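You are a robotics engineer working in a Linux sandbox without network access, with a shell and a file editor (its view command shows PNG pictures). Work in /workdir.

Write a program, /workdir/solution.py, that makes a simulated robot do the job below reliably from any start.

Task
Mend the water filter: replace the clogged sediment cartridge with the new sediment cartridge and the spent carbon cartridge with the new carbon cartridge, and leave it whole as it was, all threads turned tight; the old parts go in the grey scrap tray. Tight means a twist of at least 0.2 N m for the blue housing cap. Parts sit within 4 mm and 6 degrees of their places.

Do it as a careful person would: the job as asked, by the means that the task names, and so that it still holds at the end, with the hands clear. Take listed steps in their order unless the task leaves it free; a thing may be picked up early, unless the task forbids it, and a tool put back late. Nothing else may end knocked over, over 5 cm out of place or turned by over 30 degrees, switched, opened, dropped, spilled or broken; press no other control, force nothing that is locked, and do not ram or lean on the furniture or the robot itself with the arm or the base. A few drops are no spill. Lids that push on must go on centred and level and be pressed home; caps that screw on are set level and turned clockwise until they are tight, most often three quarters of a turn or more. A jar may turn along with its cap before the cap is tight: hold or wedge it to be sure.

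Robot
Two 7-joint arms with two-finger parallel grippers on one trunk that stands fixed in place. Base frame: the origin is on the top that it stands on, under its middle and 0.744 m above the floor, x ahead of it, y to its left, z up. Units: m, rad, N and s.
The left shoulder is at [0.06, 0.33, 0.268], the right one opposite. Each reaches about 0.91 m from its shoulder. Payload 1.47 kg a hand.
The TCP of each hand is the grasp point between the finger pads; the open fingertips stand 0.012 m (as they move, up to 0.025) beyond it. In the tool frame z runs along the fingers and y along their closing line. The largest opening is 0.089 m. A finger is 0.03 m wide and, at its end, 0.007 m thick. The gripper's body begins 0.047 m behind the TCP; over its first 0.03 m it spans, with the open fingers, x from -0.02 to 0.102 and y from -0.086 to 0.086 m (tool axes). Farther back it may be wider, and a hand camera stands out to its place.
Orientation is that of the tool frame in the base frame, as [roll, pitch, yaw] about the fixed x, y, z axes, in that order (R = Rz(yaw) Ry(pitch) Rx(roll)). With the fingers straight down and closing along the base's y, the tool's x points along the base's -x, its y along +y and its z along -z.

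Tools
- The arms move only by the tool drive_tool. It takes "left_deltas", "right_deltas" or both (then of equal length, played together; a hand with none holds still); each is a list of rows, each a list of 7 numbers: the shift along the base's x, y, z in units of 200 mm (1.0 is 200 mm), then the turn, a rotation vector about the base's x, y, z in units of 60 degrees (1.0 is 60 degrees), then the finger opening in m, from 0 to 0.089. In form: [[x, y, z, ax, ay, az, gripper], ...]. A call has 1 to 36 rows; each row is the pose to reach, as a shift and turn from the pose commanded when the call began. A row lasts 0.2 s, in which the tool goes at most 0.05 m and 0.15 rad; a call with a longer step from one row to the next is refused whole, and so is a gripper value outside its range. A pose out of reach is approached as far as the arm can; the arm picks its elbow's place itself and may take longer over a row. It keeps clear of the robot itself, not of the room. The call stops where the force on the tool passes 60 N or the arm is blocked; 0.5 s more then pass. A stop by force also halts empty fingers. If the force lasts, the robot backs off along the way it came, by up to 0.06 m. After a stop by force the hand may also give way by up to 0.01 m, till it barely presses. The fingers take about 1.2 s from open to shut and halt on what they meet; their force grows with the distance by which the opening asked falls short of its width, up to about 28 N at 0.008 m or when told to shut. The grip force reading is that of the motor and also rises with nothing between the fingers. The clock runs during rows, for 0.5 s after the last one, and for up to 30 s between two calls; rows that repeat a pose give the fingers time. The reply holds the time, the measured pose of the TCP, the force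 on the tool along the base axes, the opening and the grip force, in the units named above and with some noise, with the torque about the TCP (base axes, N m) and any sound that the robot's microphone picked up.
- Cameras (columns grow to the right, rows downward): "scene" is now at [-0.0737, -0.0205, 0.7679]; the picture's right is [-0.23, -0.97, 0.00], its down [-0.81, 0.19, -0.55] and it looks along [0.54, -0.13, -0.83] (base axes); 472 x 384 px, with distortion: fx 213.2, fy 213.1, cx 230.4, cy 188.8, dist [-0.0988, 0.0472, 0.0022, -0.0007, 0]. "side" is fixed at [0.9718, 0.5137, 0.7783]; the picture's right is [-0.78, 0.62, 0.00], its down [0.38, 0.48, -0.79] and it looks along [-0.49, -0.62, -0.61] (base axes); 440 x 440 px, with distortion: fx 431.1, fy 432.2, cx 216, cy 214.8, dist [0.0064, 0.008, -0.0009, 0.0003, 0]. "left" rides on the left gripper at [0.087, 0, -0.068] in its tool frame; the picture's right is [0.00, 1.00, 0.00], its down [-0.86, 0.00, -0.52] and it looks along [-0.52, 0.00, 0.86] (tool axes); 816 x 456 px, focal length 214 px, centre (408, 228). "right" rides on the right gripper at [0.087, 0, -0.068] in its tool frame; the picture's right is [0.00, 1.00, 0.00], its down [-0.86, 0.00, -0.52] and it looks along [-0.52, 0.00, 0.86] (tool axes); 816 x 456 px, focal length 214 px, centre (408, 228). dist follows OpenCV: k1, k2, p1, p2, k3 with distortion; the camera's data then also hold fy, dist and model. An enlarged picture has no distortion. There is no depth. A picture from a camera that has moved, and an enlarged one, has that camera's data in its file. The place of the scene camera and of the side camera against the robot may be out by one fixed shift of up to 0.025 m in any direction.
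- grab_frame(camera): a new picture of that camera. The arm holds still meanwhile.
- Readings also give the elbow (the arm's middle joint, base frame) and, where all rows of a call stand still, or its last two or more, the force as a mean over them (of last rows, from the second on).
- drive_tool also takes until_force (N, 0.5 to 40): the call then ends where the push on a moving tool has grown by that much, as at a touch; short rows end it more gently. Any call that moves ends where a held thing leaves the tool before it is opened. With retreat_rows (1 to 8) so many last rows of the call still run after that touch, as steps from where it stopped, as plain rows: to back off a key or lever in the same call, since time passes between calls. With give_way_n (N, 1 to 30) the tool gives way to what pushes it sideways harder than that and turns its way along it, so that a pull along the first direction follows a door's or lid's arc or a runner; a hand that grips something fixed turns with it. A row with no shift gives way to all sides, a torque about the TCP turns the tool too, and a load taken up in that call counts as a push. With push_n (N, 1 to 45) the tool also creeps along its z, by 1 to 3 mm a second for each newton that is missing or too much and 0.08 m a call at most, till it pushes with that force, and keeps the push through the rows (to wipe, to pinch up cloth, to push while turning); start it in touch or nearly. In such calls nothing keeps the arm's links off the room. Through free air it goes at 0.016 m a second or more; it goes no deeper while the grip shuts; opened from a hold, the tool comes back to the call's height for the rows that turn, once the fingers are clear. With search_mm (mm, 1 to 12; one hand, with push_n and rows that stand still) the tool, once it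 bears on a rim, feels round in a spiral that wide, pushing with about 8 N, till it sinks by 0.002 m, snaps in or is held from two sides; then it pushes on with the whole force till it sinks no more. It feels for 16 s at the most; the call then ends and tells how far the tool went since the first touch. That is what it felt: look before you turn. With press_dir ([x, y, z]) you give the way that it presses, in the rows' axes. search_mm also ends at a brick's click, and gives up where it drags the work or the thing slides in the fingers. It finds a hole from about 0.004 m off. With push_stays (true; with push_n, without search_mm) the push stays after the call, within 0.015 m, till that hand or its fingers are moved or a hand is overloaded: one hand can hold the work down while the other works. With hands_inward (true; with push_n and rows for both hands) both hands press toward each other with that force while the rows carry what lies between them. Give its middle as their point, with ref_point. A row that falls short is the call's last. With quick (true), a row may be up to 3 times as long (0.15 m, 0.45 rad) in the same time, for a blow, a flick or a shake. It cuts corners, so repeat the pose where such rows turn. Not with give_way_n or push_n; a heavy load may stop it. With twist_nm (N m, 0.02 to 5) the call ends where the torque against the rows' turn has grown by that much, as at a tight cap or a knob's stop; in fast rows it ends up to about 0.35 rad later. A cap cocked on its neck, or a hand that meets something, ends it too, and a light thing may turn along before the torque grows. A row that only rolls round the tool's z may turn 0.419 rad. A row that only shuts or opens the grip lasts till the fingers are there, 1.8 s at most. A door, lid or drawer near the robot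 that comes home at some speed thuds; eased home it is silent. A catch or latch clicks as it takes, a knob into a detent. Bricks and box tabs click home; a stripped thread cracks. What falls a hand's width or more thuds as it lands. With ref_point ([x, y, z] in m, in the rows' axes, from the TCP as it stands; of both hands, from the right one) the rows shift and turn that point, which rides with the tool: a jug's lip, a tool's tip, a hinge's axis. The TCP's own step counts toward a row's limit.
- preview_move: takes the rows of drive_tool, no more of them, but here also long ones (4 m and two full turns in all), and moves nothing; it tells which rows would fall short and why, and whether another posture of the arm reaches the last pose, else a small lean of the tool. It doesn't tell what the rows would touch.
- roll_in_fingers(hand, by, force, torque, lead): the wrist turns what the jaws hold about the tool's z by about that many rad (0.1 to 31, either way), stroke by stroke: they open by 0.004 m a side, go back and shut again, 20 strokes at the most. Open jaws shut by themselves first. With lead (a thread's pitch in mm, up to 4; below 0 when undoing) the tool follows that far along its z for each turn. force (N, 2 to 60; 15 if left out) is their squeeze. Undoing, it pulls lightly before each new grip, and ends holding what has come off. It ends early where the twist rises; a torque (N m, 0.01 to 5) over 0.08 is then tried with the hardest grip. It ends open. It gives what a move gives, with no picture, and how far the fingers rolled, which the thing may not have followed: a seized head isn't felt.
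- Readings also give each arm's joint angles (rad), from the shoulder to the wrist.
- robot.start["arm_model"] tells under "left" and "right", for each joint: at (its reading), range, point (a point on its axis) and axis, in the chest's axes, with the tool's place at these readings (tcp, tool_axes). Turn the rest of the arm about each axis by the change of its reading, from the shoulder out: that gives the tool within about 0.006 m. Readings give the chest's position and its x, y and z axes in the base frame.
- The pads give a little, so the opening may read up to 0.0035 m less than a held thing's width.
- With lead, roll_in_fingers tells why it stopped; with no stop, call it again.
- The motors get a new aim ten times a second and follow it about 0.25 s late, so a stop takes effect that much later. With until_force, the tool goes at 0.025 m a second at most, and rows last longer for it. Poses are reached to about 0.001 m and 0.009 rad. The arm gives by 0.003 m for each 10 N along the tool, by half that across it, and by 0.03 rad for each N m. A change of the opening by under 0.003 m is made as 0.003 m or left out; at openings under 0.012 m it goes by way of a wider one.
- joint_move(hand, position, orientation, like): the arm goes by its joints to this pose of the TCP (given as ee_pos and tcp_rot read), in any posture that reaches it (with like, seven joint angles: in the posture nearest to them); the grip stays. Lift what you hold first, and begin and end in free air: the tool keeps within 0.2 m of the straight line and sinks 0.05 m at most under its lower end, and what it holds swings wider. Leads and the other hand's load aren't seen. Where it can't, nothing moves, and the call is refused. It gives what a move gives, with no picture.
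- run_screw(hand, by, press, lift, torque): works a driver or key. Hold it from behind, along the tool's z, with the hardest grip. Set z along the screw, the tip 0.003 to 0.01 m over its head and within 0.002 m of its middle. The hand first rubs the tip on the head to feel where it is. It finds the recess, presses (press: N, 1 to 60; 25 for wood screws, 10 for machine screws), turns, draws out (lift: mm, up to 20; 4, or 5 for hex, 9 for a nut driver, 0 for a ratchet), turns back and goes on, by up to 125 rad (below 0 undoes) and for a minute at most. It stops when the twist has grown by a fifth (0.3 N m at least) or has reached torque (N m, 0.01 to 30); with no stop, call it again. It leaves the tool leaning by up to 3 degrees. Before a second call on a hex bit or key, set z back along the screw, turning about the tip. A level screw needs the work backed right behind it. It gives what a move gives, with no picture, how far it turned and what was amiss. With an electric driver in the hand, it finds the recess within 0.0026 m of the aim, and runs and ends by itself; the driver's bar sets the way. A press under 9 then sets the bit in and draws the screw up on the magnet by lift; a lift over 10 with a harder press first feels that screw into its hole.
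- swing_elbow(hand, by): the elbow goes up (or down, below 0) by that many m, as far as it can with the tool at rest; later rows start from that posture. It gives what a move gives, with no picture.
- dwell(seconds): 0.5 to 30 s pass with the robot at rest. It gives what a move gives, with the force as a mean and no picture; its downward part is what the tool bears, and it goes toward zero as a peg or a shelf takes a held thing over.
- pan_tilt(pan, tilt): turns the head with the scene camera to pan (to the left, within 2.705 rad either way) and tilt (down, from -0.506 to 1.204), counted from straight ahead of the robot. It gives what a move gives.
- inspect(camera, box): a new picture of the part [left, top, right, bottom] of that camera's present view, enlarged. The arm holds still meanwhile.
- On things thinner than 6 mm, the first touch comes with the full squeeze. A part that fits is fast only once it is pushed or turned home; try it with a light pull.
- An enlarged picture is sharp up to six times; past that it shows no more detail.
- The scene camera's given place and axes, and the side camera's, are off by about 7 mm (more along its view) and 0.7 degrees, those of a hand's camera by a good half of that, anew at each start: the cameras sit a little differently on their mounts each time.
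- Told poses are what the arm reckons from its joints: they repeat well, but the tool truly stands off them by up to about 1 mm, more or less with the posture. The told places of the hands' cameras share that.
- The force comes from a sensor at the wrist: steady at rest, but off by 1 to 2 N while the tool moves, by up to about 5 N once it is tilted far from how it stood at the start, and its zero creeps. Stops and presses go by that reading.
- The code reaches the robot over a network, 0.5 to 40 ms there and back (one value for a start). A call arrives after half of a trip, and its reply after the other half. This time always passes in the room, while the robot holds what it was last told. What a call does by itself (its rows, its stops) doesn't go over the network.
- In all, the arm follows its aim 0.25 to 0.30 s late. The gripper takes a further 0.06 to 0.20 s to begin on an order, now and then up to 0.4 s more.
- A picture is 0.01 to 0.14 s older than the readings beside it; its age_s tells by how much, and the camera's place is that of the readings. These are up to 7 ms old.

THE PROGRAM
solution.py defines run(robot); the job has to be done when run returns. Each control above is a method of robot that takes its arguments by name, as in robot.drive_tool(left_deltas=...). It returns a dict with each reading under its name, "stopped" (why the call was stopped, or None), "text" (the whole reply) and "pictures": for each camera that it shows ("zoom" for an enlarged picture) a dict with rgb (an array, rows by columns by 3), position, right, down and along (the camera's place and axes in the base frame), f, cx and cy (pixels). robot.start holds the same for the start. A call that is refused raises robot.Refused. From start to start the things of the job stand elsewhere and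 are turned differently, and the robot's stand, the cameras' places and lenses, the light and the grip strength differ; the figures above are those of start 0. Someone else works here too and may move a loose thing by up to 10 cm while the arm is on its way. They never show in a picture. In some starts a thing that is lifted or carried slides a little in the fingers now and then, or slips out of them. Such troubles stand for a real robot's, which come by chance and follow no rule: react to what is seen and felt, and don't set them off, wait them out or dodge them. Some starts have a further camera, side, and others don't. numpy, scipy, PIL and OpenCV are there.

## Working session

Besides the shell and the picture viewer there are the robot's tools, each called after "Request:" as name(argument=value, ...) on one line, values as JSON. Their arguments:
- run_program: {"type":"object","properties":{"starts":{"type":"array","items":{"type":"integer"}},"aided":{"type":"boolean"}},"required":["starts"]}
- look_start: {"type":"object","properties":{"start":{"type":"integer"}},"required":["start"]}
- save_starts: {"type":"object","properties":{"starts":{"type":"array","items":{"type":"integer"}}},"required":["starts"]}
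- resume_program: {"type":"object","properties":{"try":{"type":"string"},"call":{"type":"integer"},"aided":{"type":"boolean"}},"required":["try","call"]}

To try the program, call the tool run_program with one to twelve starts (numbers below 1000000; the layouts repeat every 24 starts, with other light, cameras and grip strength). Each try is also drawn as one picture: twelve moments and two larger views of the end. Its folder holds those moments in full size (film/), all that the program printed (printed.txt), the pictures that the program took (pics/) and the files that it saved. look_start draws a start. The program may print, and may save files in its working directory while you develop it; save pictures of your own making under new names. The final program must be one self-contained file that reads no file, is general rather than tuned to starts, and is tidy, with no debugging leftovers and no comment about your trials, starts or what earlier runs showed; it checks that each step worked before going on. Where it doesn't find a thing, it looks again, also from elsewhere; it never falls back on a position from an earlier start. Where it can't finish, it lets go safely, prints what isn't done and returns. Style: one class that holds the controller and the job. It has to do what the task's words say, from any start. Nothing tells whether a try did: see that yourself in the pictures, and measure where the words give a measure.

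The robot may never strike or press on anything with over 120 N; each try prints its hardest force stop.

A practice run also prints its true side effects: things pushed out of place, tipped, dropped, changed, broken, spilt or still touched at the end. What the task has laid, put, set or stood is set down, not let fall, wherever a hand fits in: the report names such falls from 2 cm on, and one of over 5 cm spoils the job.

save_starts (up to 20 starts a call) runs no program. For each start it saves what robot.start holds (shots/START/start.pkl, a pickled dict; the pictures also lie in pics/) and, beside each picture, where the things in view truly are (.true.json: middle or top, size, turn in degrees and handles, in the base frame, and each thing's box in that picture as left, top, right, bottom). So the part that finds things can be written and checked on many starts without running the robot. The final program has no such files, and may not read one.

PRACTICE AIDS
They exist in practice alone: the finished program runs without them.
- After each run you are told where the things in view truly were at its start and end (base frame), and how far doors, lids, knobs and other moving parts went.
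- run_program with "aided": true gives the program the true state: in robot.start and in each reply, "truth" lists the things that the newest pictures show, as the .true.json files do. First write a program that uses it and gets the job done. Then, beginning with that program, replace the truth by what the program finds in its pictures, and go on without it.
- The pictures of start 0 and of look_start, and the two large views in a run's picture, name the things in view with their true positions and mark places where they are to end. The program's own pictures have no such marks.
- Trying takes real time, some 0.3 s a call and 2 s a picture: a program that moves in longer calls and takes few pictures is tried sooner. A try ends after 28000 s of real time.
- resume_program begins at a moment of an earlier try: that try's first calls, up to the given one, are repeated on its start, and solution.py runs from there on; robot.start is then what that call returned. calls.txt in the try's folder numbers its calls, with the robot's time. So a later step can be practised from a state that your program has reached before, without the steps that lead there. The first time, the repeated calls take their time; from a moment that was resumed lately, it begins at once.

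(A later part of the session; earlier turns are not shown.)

```bash
cd /workdir && ls && cat base.py && cat src/00_head.py && cat src/30_vision.py
```

```text
base.py
data
ds.py
exp1.py
exp2.py
exp3.py
exp4.py
exp5.py
exp6.py
m2.py
mont.py
pics
runs
shots
solution.py
src
start0
t1.py
tab.py
v
import numpy as np, cv2, pickle, time
from scipy.spatial.transform import Rotation as Rot
DOWN=np.diag([-1.,1.,-1.])
def Rz(a): return Rot.from_rotvec([0,0,a]).as_matrix()
def Rv(v): return Rot.from_rotvec(v).as_matrix()
class B:
    def __init__(s,robot):
        s.r=robot; s.last=robot.start; s.g={h:float(np.clip(robot.start[h+'_width'],0,0.089)) for h in('left','right')}
        s.truth=robot.start.get('truth')
    def up(s,rep,show=True):
        if 'time_s' in rep: s.last=rep
        if rep.get('truth'): s.truth=rep['truth']
        if show: print('   >>',' | '.join(l for l in rep['text'].split('\n') if not any(k in l for k in('chest','head pan','elbow'))and not l.startswith(s.other))[:900])
        return rep
    other='left'
    def pose(s,h):
        return np.array(s.last[h+'_ee_pos']),Rot.from_euler('xyz',s.last[h+'_tcp_rot']).as_matrix()
    def move(s,h,p=None,R=None,g=None,v=0.045,w=0.14,hold=0,show=False,**kw):
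        p0,R0=s.pose(h)
        p=p0 if p is None else np.array(p,float); R=R0 if R is None else R
        if g is not None: s.g[h]=g
        rv=Rot.from_matrix(R@R0.T).as_rotvec(); d=p-p0
        n=max(1,int(np.ceil(max(np.linalg.norm(d)/v,np.linalg.norm(rv)/w))))
        rows=[list(d*(i/n)/0.2)+list(rv*(i/n)/(np.pi/3))+[s.g[h]] for i in range(1,n+1)]
        rows+=[rows[-1]]*hold
        rows=[[float(x) for x in r] for r in rows]
        assert len(rows)<=36,len(rows)
        pass
        return s.up(s.r.drive_tool(**{h+'_deltas':rows},**kw),show)
    def things(s,name):
        t=s.truth['things'] if isinstance(s.truth,dict) else s.truth
        return [x for x in t if name in x['name']]
    def look(s,h,cam_pos,target,yaw):
        """camera at cam_pos looking at target"""
        a=np.array(target)-np.array(cam_pos); a/=np.linalg.norm(a)
        r=np.array([-np.sin(yaw),np.cos(yaw),0]); r-=a*(r@a); r/=np.linalg.norm(r)
        d=np.cross(a,r)
        C=np.column_stack([r,d,a]); Ct=np.column_stack([[0,1,0],[-0.856,0,-0.517],[-0.517,0,0.856]])
        R=Rot.from_matrix(C@Ct.T).as_matrix()
        return np.array(cam_pos)-R@np.array([0.087,0,-0.068]),R
    def brief(s,h='right',names=()):
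        r=s.last
        t=''
        for n in names:
            t+=' '+';'.join(f"{x['name'][:8]} {x['centre']} y{x['yaw']} t{x['tilt']}" for x in s.things(n))
        print(f"  t{r['time_s']} p{r[h+'_ee_pos']} r{r[h+'_tcp_rot']} F{r[h+'_ft_force']} T{r[h+'_wrist_torque']} w{r[h+'_width']} g{r[h+'_grasp_force']} stop={r['stopped']}",t, [l for l in r['text'].split('\n') if 'sound' in l or 'hear' in l])
    def rows(s,h,rows,**kw):
        rows=[[float(x) for x in r] for r in rows]
        s.g[h]=rows[-1][6]
        return s.up(s.r.drive_tool(**{h+'_deltas':rows},**kw),False)
    def spin(s,h,ang,dz=0,step=0.41,hold=0,**kw):
        n=max(1,int(np.ceil(abs(ang)/step)))
        rows=[[0,0,dz*i/n/0.2,0,0,ang*i/n/(np.pi/3),s.g[h]] for i in range(1,n+1)]
        return s.rows(h,rows+[rows[-1]]*hold,**kw)
    def shift(s,h,d,v=0.04,hold=0,g=None,**kw):
        d=np.array(d,float); n=max(1,int(np.ceil(np.linalg.norm(d)/v)))
        if g is not None: s.g[h]=g
        rows=[list(d*i/n/0.2)+[0,0,0,s.g[h]] for i in range(1,n+1)]
        return s.rows(h,rows+[rows[-1]]*hold,**kw)
    def allow(s,h): return s.last[h+" joints allow a turn about the tool's z of"]
SH={'left':np.array([0.06,0.33,0.268]),'right':np.array([0.06,-0.33,0.268])}
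OUT=np.diag([1.,-1.,-1.])
def to_polar(h,p,R):
    d=p-SH[h]; az=np.arctan2(d[1],d[0]); L=Rz(-az)@R
    ax=np.cross([0,0,-1],L[:,2]); n=np.linalg.norm(ax)
    t=ax/max(n,1e-9)*np.arctan2(n,-L[2,2])
    x=Rv(-t)@L[:,0]
    return np.array([az,np.hypot(d[0],d[1]),p[2],t[0],t[1],np.arctan2(x[1],x[0])])
def from_polar(h,c):
    return np.array([SH[h][0]+c[1]*np.cos(c[0]),SH[h][1]+c[1]*np.sin(c[0]),c[2]]),Rz(c[0])@Rv([c[3],c[4],0])@Rz(c[5])@OUT
def polar_poses(h,a,b,v=0.045,w=0.135):
    P=[from_polar(h,a+(b-a)*t) for t in np.linspace(0,1,21)]
    n=max(max(np.linalg.norm(P[i+1][0]-P[i][0])/v,Rot.from_matrix(P[i+1][1]@P[i][1].T).magnitude()/w) for i in range(20))*20
    n=max(1,int(np.ceil(n)))
    return [from_polar(h,a+(b-a)*t) for t in np.linspace(0,1,n+1)[1:]]
def mkrows(b,h,poses):
    p0,R0=b.pose(h)
    return [[float(x) for x in list((p-p0)/0.2)+list(Rot.from_matrix(R@R0.T).as_rotvec()/(np.pi/3))+[b.g[h]]] for p,R in poses]
def pmove(b,h,c):
    P=polar_poses(h,to_polar(h,*b.pose(h)),np.array(c,float))
    for i in range(0,len(P),22):
        b.rows(h,mkrows(b,h,P[i:i+22]))
        if b.last['stopped']: print('STOP',b.last['stopped'])
    print(h,np.round(c,2),'err',np.round(b.pose(h)[0]-P[-1][0],3),'t',b.last['time_s'],'q',b.last[h+'_joint angles'],'elb',b.last[h+'_elbow'])
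"""Replaces the sediment and carbon cartridges of a three stage water filter.

The hand cameras find the parts by matching the outlines of turned shapes in several views.
Grasps and paths are chosen against a model of what stands on the table, and each step is
checked by sight or touch before the next one begins.
"""
import itertools
from types import SimpleNamespace

import cv2
import numpy as np
from scipy.optimize import least_squares
from scipy.spatial.transform import Rotation

# The robot (m, rad).
SHOULDER = {"left": np.array([0.06, 0.33, 0.268]), "right": np.array([0.06, -0.33, 0.268])}
OTHER = {"left": "right", "right": "left"}
UPPER_ARM, FOREARM = 0.298, 0.351
WRIST_BACK, WRIST_ASIDE = 0.247, 0.076
WIDEST = 0.089
UP = np.array([0.0, 0.0, 1.0])
FINGERS_DOWN = np.diag([1.0, -1.0, -1.0])

# The parts' proportions (m); all are multiplied by the scale measured on the filter.
LENGTH, RADIUS, BORE = 0.120, 0.0221, 0.0074
CAP_HEIGHT, CAP_RADIUS = 0.068, 0.0323
KNOB_HEIGHT, KNOB_RADIUS = 0.021, 0.0202
SPACING = 0.0843
SEAT_HEIGHT, RIM_HEIGHT, CAP_MIDDLE = 0.031, 0.122, 0.145
THREAD_PITCH, THREAD_ANGLE = 0.004, 11.0

# How the cartridges look: the colour of the body, that of the ends, and the ends' chamfer.
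LOOKS = {"new sediment cartridge": ("white", "white", 0.002),
         "new carbon cartridge": ("black", "green", 0.0),
         "clogged sediment cartridge": ("brown", "brown", 0.002),
         "spent carbon cartridge": ("grey", "green", 0.0)}
CUES = ["ring", "side", "blue", "green", "black", "white", "brown", "grey", "hollow"]

# The table map: its corner, cell size and cell counts along x and y.
MAP_CORNER, MAP_CELL, MAP_SHAPE = np.array([-0.1, -0.8]), 0.004, (290, 400)


def unit(v):
    return v / np.maximum(np.linalg.norm(v, axis=-1, keepdims=True), 1e-9)


def turn(rotvec):
    return Rotation.from_rotvec(rotvec).as_matrix()


def rotvec(matrix):
    return Rotation.from_matrix(matrix).as_rotvec()


def heading(angle):
    return np.array([np.cos(angle), np.sin(angle), 0.0])


def fingertip(width):
    """How far the fingertips stand beyond the TCP; they swing out as the jaws close."""
    return np.sqrt(0.055 ** 2 - ((width - 0.018) / 2) ** 2) - 0.030


def hand_boxes(width):
    """The hand as boxes (x, y and z ranges in tool axes): first the jaws, then the body."""
    tip, gap = fingertip(width), width / 2
    jaw = [((-0.015, 0.015), (gap, gap + 0.008), (tip - 0.02, tip)),
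           ((-0.015, 0.015), (gap, gap + 0.014), (tip - 0.045, tip - 0.02)),
           ((-0.015, 0.015), (gap, gap + 0.028), (tip - 0.056, tip - 0.045)),
           ((-0.016, 0.016), (0.0, gap + 0.041), (-0.08, tip - 0.056))]
    return jaw + [(x, (-y[1], -y[0]), z) for x, y, z in jaw] + [
        ((-0.022, 0.04), (-0.05, 0.05), (-0.077, -0.047)),
        ((-0.04, 0.04), (-0.055, 0.055), (-0.14, -0.077)),
        ((0.04, 0.112), (-0.024, 0.024), (-0.12, -0.05)),
        ((-0.042, 0.042), (-0.042, 0.042), (-0.28, -0.14))]


def shape_points(kind):
    """Sample points of a part's outline and colours, one column each.

    The rows are: height on the axis, radius, place on the arc (-1 to 1), whether it is the
    far arc, the end that must face the camera (or 0), and the index of its cue in CUES.
    """
    rows = []

    def arc(height, radius, count, far=0, face=0, cue="ring"):
        for place in np.linspace(-1, 1, 2 * count + 1)[1::2]:
            rows.append((height, radius, place, far, face, CUES.index(cue)))

    def sides(heights, radius):
        rows.extend((h, radius, place, 0, 0, CUES.index("side")) for h in heights for place in (-1, 1))

    if kind == "cap":
        top = CAP_HEIGHT / 2
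        shoulder = top - KNOB_HEIGHT
        for height, radius, face in ((-top, CAP_RADIUS, -1), (shoulder - 0.001, CAP_RADIUS, 1),
                                     (top - 0.001, KNOB_RADIUS, 1)):
            arc(height, radius, 9)
            arc(height, radius, 9, 1, face)
        sides(np.linspace(-top + 0.005, shoulder - 0.005, 5), CAP_RADIUS)
        sides([top - 0.005, top - 0.011], KNOB_RADIUS)
        for height in (-0.026, -0.008, 0.01):
            arc(height, CAP_RADIUS, 3, cue="blue")
        arc(top, 0.012, 3, 1, 1, "blue")
        arc(0.0, 0.001, 1, cue="blue")
        return np.array(rows, np.float32).T

    body, ends, chamfer = LOOKS[kind]
    for end in (-1, 1):
        height = end * LENGTH / 2
        arc(height, RADIUS - chamfer, 4)
        arc(height, RADIUS - chamfer, 4, 1, end)
        for far in (0, 1):
            arc(height, BORE, 3, far, end)
            arc(height, 0.014, 2, far, end, ends)
            arc(height, 0.002, 1, far, end, "hollow")
        arc(height - end * 0.006, RADIUS, 2, cue=ends)
    sides(np.linspace(-0.05, 0.05, 6), RADIUS - 0.0005)
    for height in (-0.035, 0.0, 0.035):
        arc(height, RADIUS, 2, cue=body)
    return np.array(rows, np.float32).T


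    # ------------------------------------------------------------------ pictures

    def view_of(self, hand, picture):
        """A hand camera's picture with its geometry and the maps that shapes are matched on."""
        tcp, tool = self.measured(hand)
        view = SimpleNamespace(
            hand=hand, tool=tool, eye=np.array(picture["position"], float), f=float(picture["f"]),
            axes=np.column_stack([picture[k] for k in ("right", "down", "along")]),
            middle=np.array([picture["cx"], picture["cy"]], np.float32),
            rgb=cv2.GaussianBlur(np.asarray(picture["rgb"], np.float32), (0, 0), 0.7))
        view.free = np.ones(view.rgb.shape[:2], np.uint8)
        for box in hand_boxes(self.reading[hand + "_width"])[:9]:
            grown = [(low - 0.004, high + 0.004) for low, high in box]
            pixels, _ = self.project(view, tcp + np.array(list(itertools.product(*grown))) @ tool.T)
            cv2.fillConvexPoly(view.free, cv2.convexHull(np.clip(pixels, -9999, 9999).astype(np.int32)), 0)
        view.colours = self.colour_maps(view)
        view.grain = {}
        return view

    def colour_maps(self, view):
        """For each colour cue, how well each pixel fits it, from 0 to 1."""
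        red, green, blue = cv2.split(view.rgb)
        light = (red + green + blue) / 3
        bright = np.percentile(light[::4, ::4], 85)
        level = light / bright
        spread = (view.rgb.max(axis=2) - view.rgb.min(axis=2)) / (light + 20)
        size = int(view.f / 10) | 1
        around = cv2.dilate(cv2.blur(light, (3, 3)), np.ones((size, size), np.uint8))

        def ramp(value, zero, one):
            return np.clip((value - zero) / (one - zero), 0, 1)

        maps = {"blue": ramp((blue - np.maximum(red, green)) / (blue + 15), 0.15, 0.4),
                "green": ramp((green - np.maximum(red, blue)) / (green + 15), 0.08, 0.22),
                "black": ramp(level, 0.45, 0.25),
                "white": ramp(level, 0.25, 0.5) * ramp(spread, 0.6, 0.35),
                "brown": ramp((red - green) / (red + 15), 0.15, 0.3) * ramp(level, 0.9, 0.65),
                "grey": ramp(level, 0.85, 0.6) * ramp(spread, 0.5, 0.25),
                "hollow": ramp(light / (around + 5), 0.8, 0.5)}
        return np.stack([maps[cue] for cue in CUES[2:]])

    def grain_map(self, view, blur):
        """The direction of the edges near each pixel, as a doubled angle scaled by their clarity."""
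        if blur not in view.grain:
            image = np.log(cv2.GaussianBlur(view.rgb, (0, 0), 0.5 * blur) + 20)
            image += 1.5 * (image - image.mean(axis=2, keepdims=True))
            gx, gy = (cv2.Sobel(image, cv2.CV_32F, *order) * (1 + 0.5 * blur) / 8 for order in ((1, 0), (0, 1)))
            xx, yy, xy = (cv2.GaussianBlur(a.sum(axis=2), (0, 0), blur) for a in (gx * gx, gy * gy, gx * gy))
            view.grain[blur] = np.stack([yy - xx, -2 * xy]) / (xx + yy + 0.003)
        return view.grain[blur]

    def camera(self, view):
        """A view's eye point and axes, corrected for how its camera sits on the hand."""
        mount = self.mount[view.hand]
        return view.eye + view.tool @ mount[:3], turn(view.tool @ mount[3:]) @ view.axes

    def project(self, view, points):
        """The points' pixels, and which of them lie in the picture and clear of the hand."""
        eye, axes = (a.astype(points.dtype) for a in self.camera(view))
        local = ((points - eye).reshape(-1, 3) @ axes).reshape(points.shape)
        pixels = local[..., :2] * (view.f / np.maximum(local[..., 2:], 0.003)) + view.middle
        rows, columns = self.cells(view, pixels)
        inside = (np.abs(pixels[..., 0] - columns) < 1) & (np.abs(pixels[..., 1] - rows) < 1)
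        return pixels, inside & (local[..., 2] > 0.02) & (view.free[rows, columns] > 0)

    @staticmethod
    def cells(view, pixels):
        height, width = view.free.shape
        return (np.clip(pixels[..., 1] + 0.5, 0, height - 1).astype(np.int32),
                np.clip(pixels[..., 0] + 0.5, 0, width - 1).astype(np.int32))

    # ------------------------------------------------------------------ matching shapes

    def outline(self, view, kind, centres, axes):
        """A shape's sample points at many poses: their pixels, outward normals and visibility."""
        height, radius, place, far, face, cue = self.shapes[kind]
        height, radius = height * self.scale, radius * self.scale
        to_eye = self.camera(view)[0].astype(centres.dtype) - centres
        above = np.sum(to_eye * axes, axis=1, keepdims=True)
        aside = to_eye - above * axes
        away = np.linalg.norm(aside, axis=1, keepdims=True) + 1e-6
        front = aside / away
        limb = np.arccos(np.minimum(radius / away, 1))
        angle = far * np.pi + place * (limb + far * (np.pi - 2 * limb))
        cos, sin = np.cos(angle)[..., None], np.sin(angle)[..., None]
        front, across, axes = front[:, None], np.cross(axes, front)[:, None], axes[:, None]
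        outward = cos * front + sin * across
        tangent = np.where((cue == 1)[:, None], axes, cos * across - sin * front)
        points = centres[:, None] + height[:, None] * axes + radius[:, None] * outward
        pixels, seen = self.project(view, points)
        seen &= np.where(face == 0, away > radius, face * (above - height) > 0.2 * away)
        eye, frame = (a.astype(centres.dtype) for a in self.camera(view))
        normal = np.cross(points - eye, tangent)
        normal *= np.sign(np.sum(normal * outward, axis=2, keepdims=True))
        return pixels, unit((normal.reshape(-1, 3) @ frame[:, :2]).reshape(pixels.shape)), seen

    def match(self, views, kind, centres, axes, slack):
        """How well a shape fits the views at each pose (about 0 to 1), to within slack metres."""
        cue = self.shapes[kind][5].astype(int)
        edge = cue < 2
        total, weights = np.zeros(len(centres)), np.full(len(centres), 2.0)
        centres, axes = centres.astype(np.float32), axes.astype(np.float32)
        for view in views:
            shown = np.flatnonzero(self.project(view, centres)[1] | (len(centres) < 500))
            if not len(shown):
                continue
            distance = np.linalg.norm(centres - view.eye, axis=1)
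            blur = 0.5 * slack * view.f / np.percentile(distance[shown], 25)
            grain = self.grain_map(view, float(1.5 ** max(0, round(np.log(blur) / np.log(1.5)))))
            for part in np.array_split(shown, 1 + len(shown) // 2000):
                pixels, normals, seen = self.outline(view, kind, centres[part], axes[part])
                rows, columns = self.cells(view, pixels)
                nx, ny = normals[:, edge, 0], normals[:, edge, 1]
                cos, sin = grain[:, rows[:, edge], columns[:, edge]]
                along = (cos * (ny * ny - nx * nx) - sin * 2 * nx * ny) * seen[:, edge]
                tint = view.colours[cue[~edge] - 2, rows[:, ~edge], columns[:, ~edge]] * seen[:, ~edge]
                along = along.sum(axis=1) / (seen[:, edge].sum(axis=1) + 1)
                tint = tint.sum(axis=1) / (seen[:, ~edge].sum(axis=1) + 0.1)
                weight = np.minimum(seen.mean(axis=1) * 2.2, 1) ** 2 / distance[part] ** 2
                total[part] += weight * (0.8 * along + 0.2) * tint ** 2
                weights[part] += weight
        return total / weights

    def blue_area(self, view, parts):
        """The pixels that the caps among the parts cover; no edge shows within them."""
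        area = np.zeros(view.free.shape, np.uint8)
        radius = self.shapes["cap"][1]
        for kind, centre, axis in parts:
            if kind == "cap":
                sunk = centre - axis * KNOB_HEIGHT * self.scale
                pixels = self.outline(view, kind, np.array([centre, sunk]), np.array([axis, axis]))[0]
                for corners in (pixels[0, radius > 0.03], pixels[:, radius < 0.03].reshape(-1, 2)):
                    cv2.fillConvexPoly(area, cv2.convexHull(np.clip(corners + 0.5, -9999, 9999).astype(np.int32)), 1)
        return area

    def edges(self, view, part, span, covered):
        """The strongest edge within span metres of each outline point: pixels, normals, weights."""
        kind, centre, axis = part
        pixels, normals, seen = (a[0] for a in self.outline(view, kind, centre[None], axis[None]))
        seen &= (self.shapes[kind][5] < 2) & (covered[self.cells(view, pixels + 2 * normals)] == 0)
        reach = max(2.0, span * view.f / np.linalg.norm(centre - view.eye))
        steps = np.arange(-np.ceil(reach) - 1, np.ceil(reach) + 1.1, 0.5)
        lines = pixels[:, None] + steps[:, None] * normals[:, None]
        sideways = (normals[:, ::-1] * [1, -1])[:, None]
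        profile = np.mean([cv2.remap(view.rgb, (lines + k * sideways).astype(np.float32), None, cv2.INTER_LINEAR,
                                     borderMode=cv2.BORDER_REPLICATE) for k in (-1, 0, 1)], axis=0)
        slope = profile[:, 2:] - profile[:, :-2]
        strength = np.linalg.norm(slope, axis=2)
        if kind == "cap":
            blue = (profile[..., 2] - profile[..., :2].max(axis=2)) / (profile[..., 2] + 15)
            strength *= blue[:, :-2] - blue[:, 2:] > 0.025
        steps = steps[1:-1]
        best = np.argmax((strength * np.exp(-(steps / reach) ** 2))[:, 1:-1], axis=1) + 1
        before, peak, after = (strength[np.arange(len(best)), best + k] for k in (-1, 0, 1))
        offset = steps[best] + np.clip(0.25 * (after - before) / np.maximum(2 * peak - before - after, 0.01), -1, 1)
        return pixels + offset[:, None] * normals, normals, seen * (peak + 0.01) / (peak + 8)

    def fit(self, views, model, guess, sigma, spans):
        """Least squares fit of outlines to edges. model(values) lists (kind, centre, axis).

        Returns the values and the mean weight of the outline points that lie on an edge.
        """
        def misses(offsets):
            parts = model(guess + offsets * sigma)
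            return np.concatenate([
                np.sum((self.outline(view, kind, centre[None], axis[None])[0][0] - pixels) * normals, axis=1)
                for (view, (kind, centre, axis)), (pixels, normals, _) in zip(itertools.product(views, parts), found)])

        offsets = np.zeros(len(guess))
        for span in spans:
            parts, found = model(guess + offsets * sigma), []
            for view in views:
                covered = self.blue_area(view, parts)
                found += [self.edges(view, part, span, covered) for part in parts]
            weights = np.concatenate([f[2] for f in found])
            soft = max(0.7, 300 * span)

            def residuals(offsets):
                miss = misses(offsets)
                return np.concatenate([weights * miss / (1 + (miss / soft) ** 2) ** 0.4, 0.5 * offsets])

            offsets = least_squares(residuals, offsets, method="lm", max_nfev=5 * (len(guess) + 1)).x
        return guess + offsets * sigma, weights @ (np.abs(misses(offsets)) < 1.0) / (np.count_nonzero(weights) + 5)
```

```bash
cd /workdir && cat t1.py && cat ds.py && cat exp6.py && nproc && free -g && ls runs | tail -30
```

```text
import time,sys
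from ds import *
src=open('src/00_head.py').read()+'''
class M:
    def __init__(self):
        self.mount={h:np.zeros(6) for h in SHOULDER}; self.scale=1.03
        self.shapes={k:shape_points(k) for k in ['cap',*LOOKS]}
    def measured(self,h): return np.array(self.reading[h+'_ee_pos']),Rotation.from_euler('xyz',self.reading[h+'_tcp_rot']).as_matrix()
'''+open('src/30_vision.py').read()
exec(src)
def views(m,V,tag,hand=None):
    o=[]
    for v in V:
        if v['tag']==tag and hand in(None,v['hand']):
            m.reading=v['state']; o.append(m.view_of(v['hand'],v['pic']))
    return o
def draw(m,v,parts,z=1):
    im=np.clip(v.rgb*(0.6+0.4*v.free[...,None]),0,255).astype(np.uint8); im=cv2.resize(im,None,fx=z,fy=z,interpolation=cv2.INTER_CUBIC)
    for k,c,a in parts:
        p,n,s=m.outline(v,k,c[None],a[None])
        for q,ok,cue in zip(p[0],s[0],m.shapes[k][5]):
            if ok and cue<2: cv2.circle(im,(int(round((q[0]+.5)*z-.5)),int(round((q[1]+.5)*z-.5))),1,(255,0,0),-1)
    return im
def calib(m,vs,h,c0,yaw,fitshape=False):
    def model(x):
        m.scale=float(x[4]); m.mount[h]=x[7:13]
        if fitshape:
            globals().update(CAP_HEIGHT=x[13],CAP_RADIUS=x[14],KNOB_HEIGHT=x[15],KNOB_RADIUS=x[16]); m.shapes['cap']=shape_points('cap')
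        return [('cap',x[:3]+heading(x[3])*(i-1)*SPACING*x[4]+UP*dz,UP) for i,dz in enumerate((x[5],x[6],0))]
    g=np.r_[c0,yaw,m.scale,0,0,m.mount[h]]; sg=np.r_[.02,.02,.01,.1,.05,.003,.003,[.004]*3,[.008]*3]
    if fitshape: g=np.r_[g,0.068,0.0323,0.021,0.0202]; sg=np.r_[sg,[.0007]*4]
    x,q=m.fit(vs,model,g,sg,[.012,.008,.004,.002,.002]); return x,q,model(x)
if __name__=='__main__':
  exec(src.replace('return np.array(rows, np.float32).T','return np.array(rows).T'))
  for s in ALL:
    V,T=load(s); m=M()
    for h in('left','right'):
        vs=views(m,V,'caps',h)
        if not vs: continue
        cs=[np.array(T[k]['centre']) for k in('clogged sediment cartridge','spent carbon cartridge','resin cartridge')]
        c=np.mean(cs,0); d=cs[2]-cs[0]; yaw=np.arctan2(d[1],d[0]); sc=T['three stage water filter']['size'][0]/0.271
        tz=[t['centre'][2] for t in V[0]['truth'] if 'cap' in t['name']]
        t=time.time(); m.scale=1.03
        x,q,parts=calib(m,vs,h,np.r_[c[:2]+0.004,0.145],yaw+0.02,len(sys.argv)>1)
        print(s,h[0],'err',np.round((x[:3]-np.r_[c[:2],tz[2]])*1000,1),'yaw %.1f'%np.degrees(x[3]-yaw),'sc %.3f'%(x[4]/sc),np.round((x[5:7]-np.array(tz[:2])+tz[2])*1e3,1),'m',np.round(x[7:13]*1000,1),'q %.2f t %.1f'%(q,time.time()-t),np.round(x[13:]*1e3,1))
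import pickle,cv2,numpy as np,glob
ALL=sorted(int(f[5:-4]) for f in glob.glob('data/*.pkl'))
def load(s):
    V,T=pickle.load(open(f'data/{s}.pkl','rb'))
    for v in V: v['pic']['rgb']=cv2.imdecode(v['pic'].pop('png'),1)
    return V,T
def tile(ims,cols,out,sc=1):
    ims=[cv2.resize(i,None,fx=sc,fy=sc,interpolation=cv2.INTER_AREA) for i in ims]
    ims=[np.dstack([i]*3) if i.ndim==2 else i for i in ims]
    H=max(i.shape[0] for i in ims); W=max(i.shape[1] for i in ims); o=[]
    for i in ims:
        c=np.zeros((H,W,3),np.uint8); c[:i.shape[0],:i.shape[1]]=i; o.append(c)
    while len(o)%cols: o.append(o[0]*0)
    cv2.imwrite(out,np.vstack([np.hstack(o[i:i+cols]) for i in range(0,len(o),cols)])[:,:,::-1])
def run(robot):
    b=B(robot); V=[]
    def rec(tag,h,pic,rep):
        d={k:v for k,v in pic.items() if k!='rgb'}; d['png']=cv2.imencode('.png',pic['rgb'])[1]
        V.append(dict(tag=tag,hand=h,pic=d,state={k:v for k,v in b.last.items() if k not in('pictures','text','truth')},truth=rep.get('truth')))
        for t in rep.get('truth') or []:
            if 'cap' not in t['name']: T[t['name']]=t
    T={}
    def shot(tag,h,at=None,rad=0.1):
        r=robot.grab_frame(camera=h); p=r['pictures'][h]; rec(tag,h,p,r)
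        if at is not None:
            d=at-p['position']; z=d@p['along']; u=p['cx']+p['f']*(d@p['right'])/z; v=p['cy']+p['f']*(d@p['down'])/z; k=p['f']*rad/z
            r=robot.inspect(camera=h,box=[int(max(0,u-k)),int(max(0,v-k)),int(min(816,u+k)),int(min(456,v+k))]); rec(tag+'_zoom',h,r['pictures']['zoom'],r)
    for h in SH: rec('survey',h,robot.start['pictures'][h],robot.start)
    def mir(h,c): return np.array(c)*([1]*6 if h=='right' else [-1,1,1,-1,1,-1])
    REST=[-1.2,0.3,0.38,0,0,0]
    S=[[-0.4,0.3,0.38,0,-0.45,0],[-0.2,0.56,0.38,0,-0.3,0],[0.4,0.58,0.38,0,-0.45,0],[0.85,0.33,0.38,0,0,0]]
    def caps(h):
        c=np.array(T['spent carbon cartridge']['centre']); d=c-SH[h]; az=np.arctan2(d[1],d[0]); r=np.hypot(d[0],d[1])
        if r>0.70: return
        r=min(r,0.62)
        for k in ([az-0.06/r,r,0.29,0,0,-2.0],[az,r,0.31,0,0,0],[az+0.06/r,r,0.29,0,0,2.0],[az,r-0.08,0.27,0,-0.45,2.3]):
            pmove(b,h,k); shot('caps',h)
    pmove(b,'right',REST)
    for c in S[::-1]:
        pmove(b,'left',mir('left',c)); shot('survey','left')
    caps('left'); c=to_polar('left',*b.pose('left')); c[2]=0.38; c[1]=min(c[1],0.5); pmove(b,'left',c)
    pmove(b,'left',mir('left',REST))
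    r=robot.grab_frame(camera='scene'); rec('scene','scene',r['pictures']['scene'],r)
    for c in S:
        pmove(b,'right',c); shot('survey','right')
    pmove(b,'right',[0.3,0.45,0.38,0,0,0])
    caps('right')
    for n in ('new sediment cartridge','new carbon cartridge'):
        c=np.array(T[n]['centre']); d=c-SH['right']; az=np.arctan2(d[1],d[0]); r=np.clip(np.hypot(d[0],d[1]),0.2,0.63)
        for psi in (0.8,-0.8):
            pmove(b,'right',[min(az,1.0),r,0.29,0,0,psi]); shot(n[4:7],'right',c)
    pickle.dump((V,T),open('data.pkl','wb'))
2
               total        used        free      shared  buff/cache   available
Mem:               3           0           3           0           0           3
Swap:              0           0           0
003_start20
004_start20
005_start22
007_start39
008_start39
009_start0
009_start1
009_start10
009_start11
009_start12
009_start14
009_start19
009_start2
009_start23
009_start3
009_start63
009_start7
```

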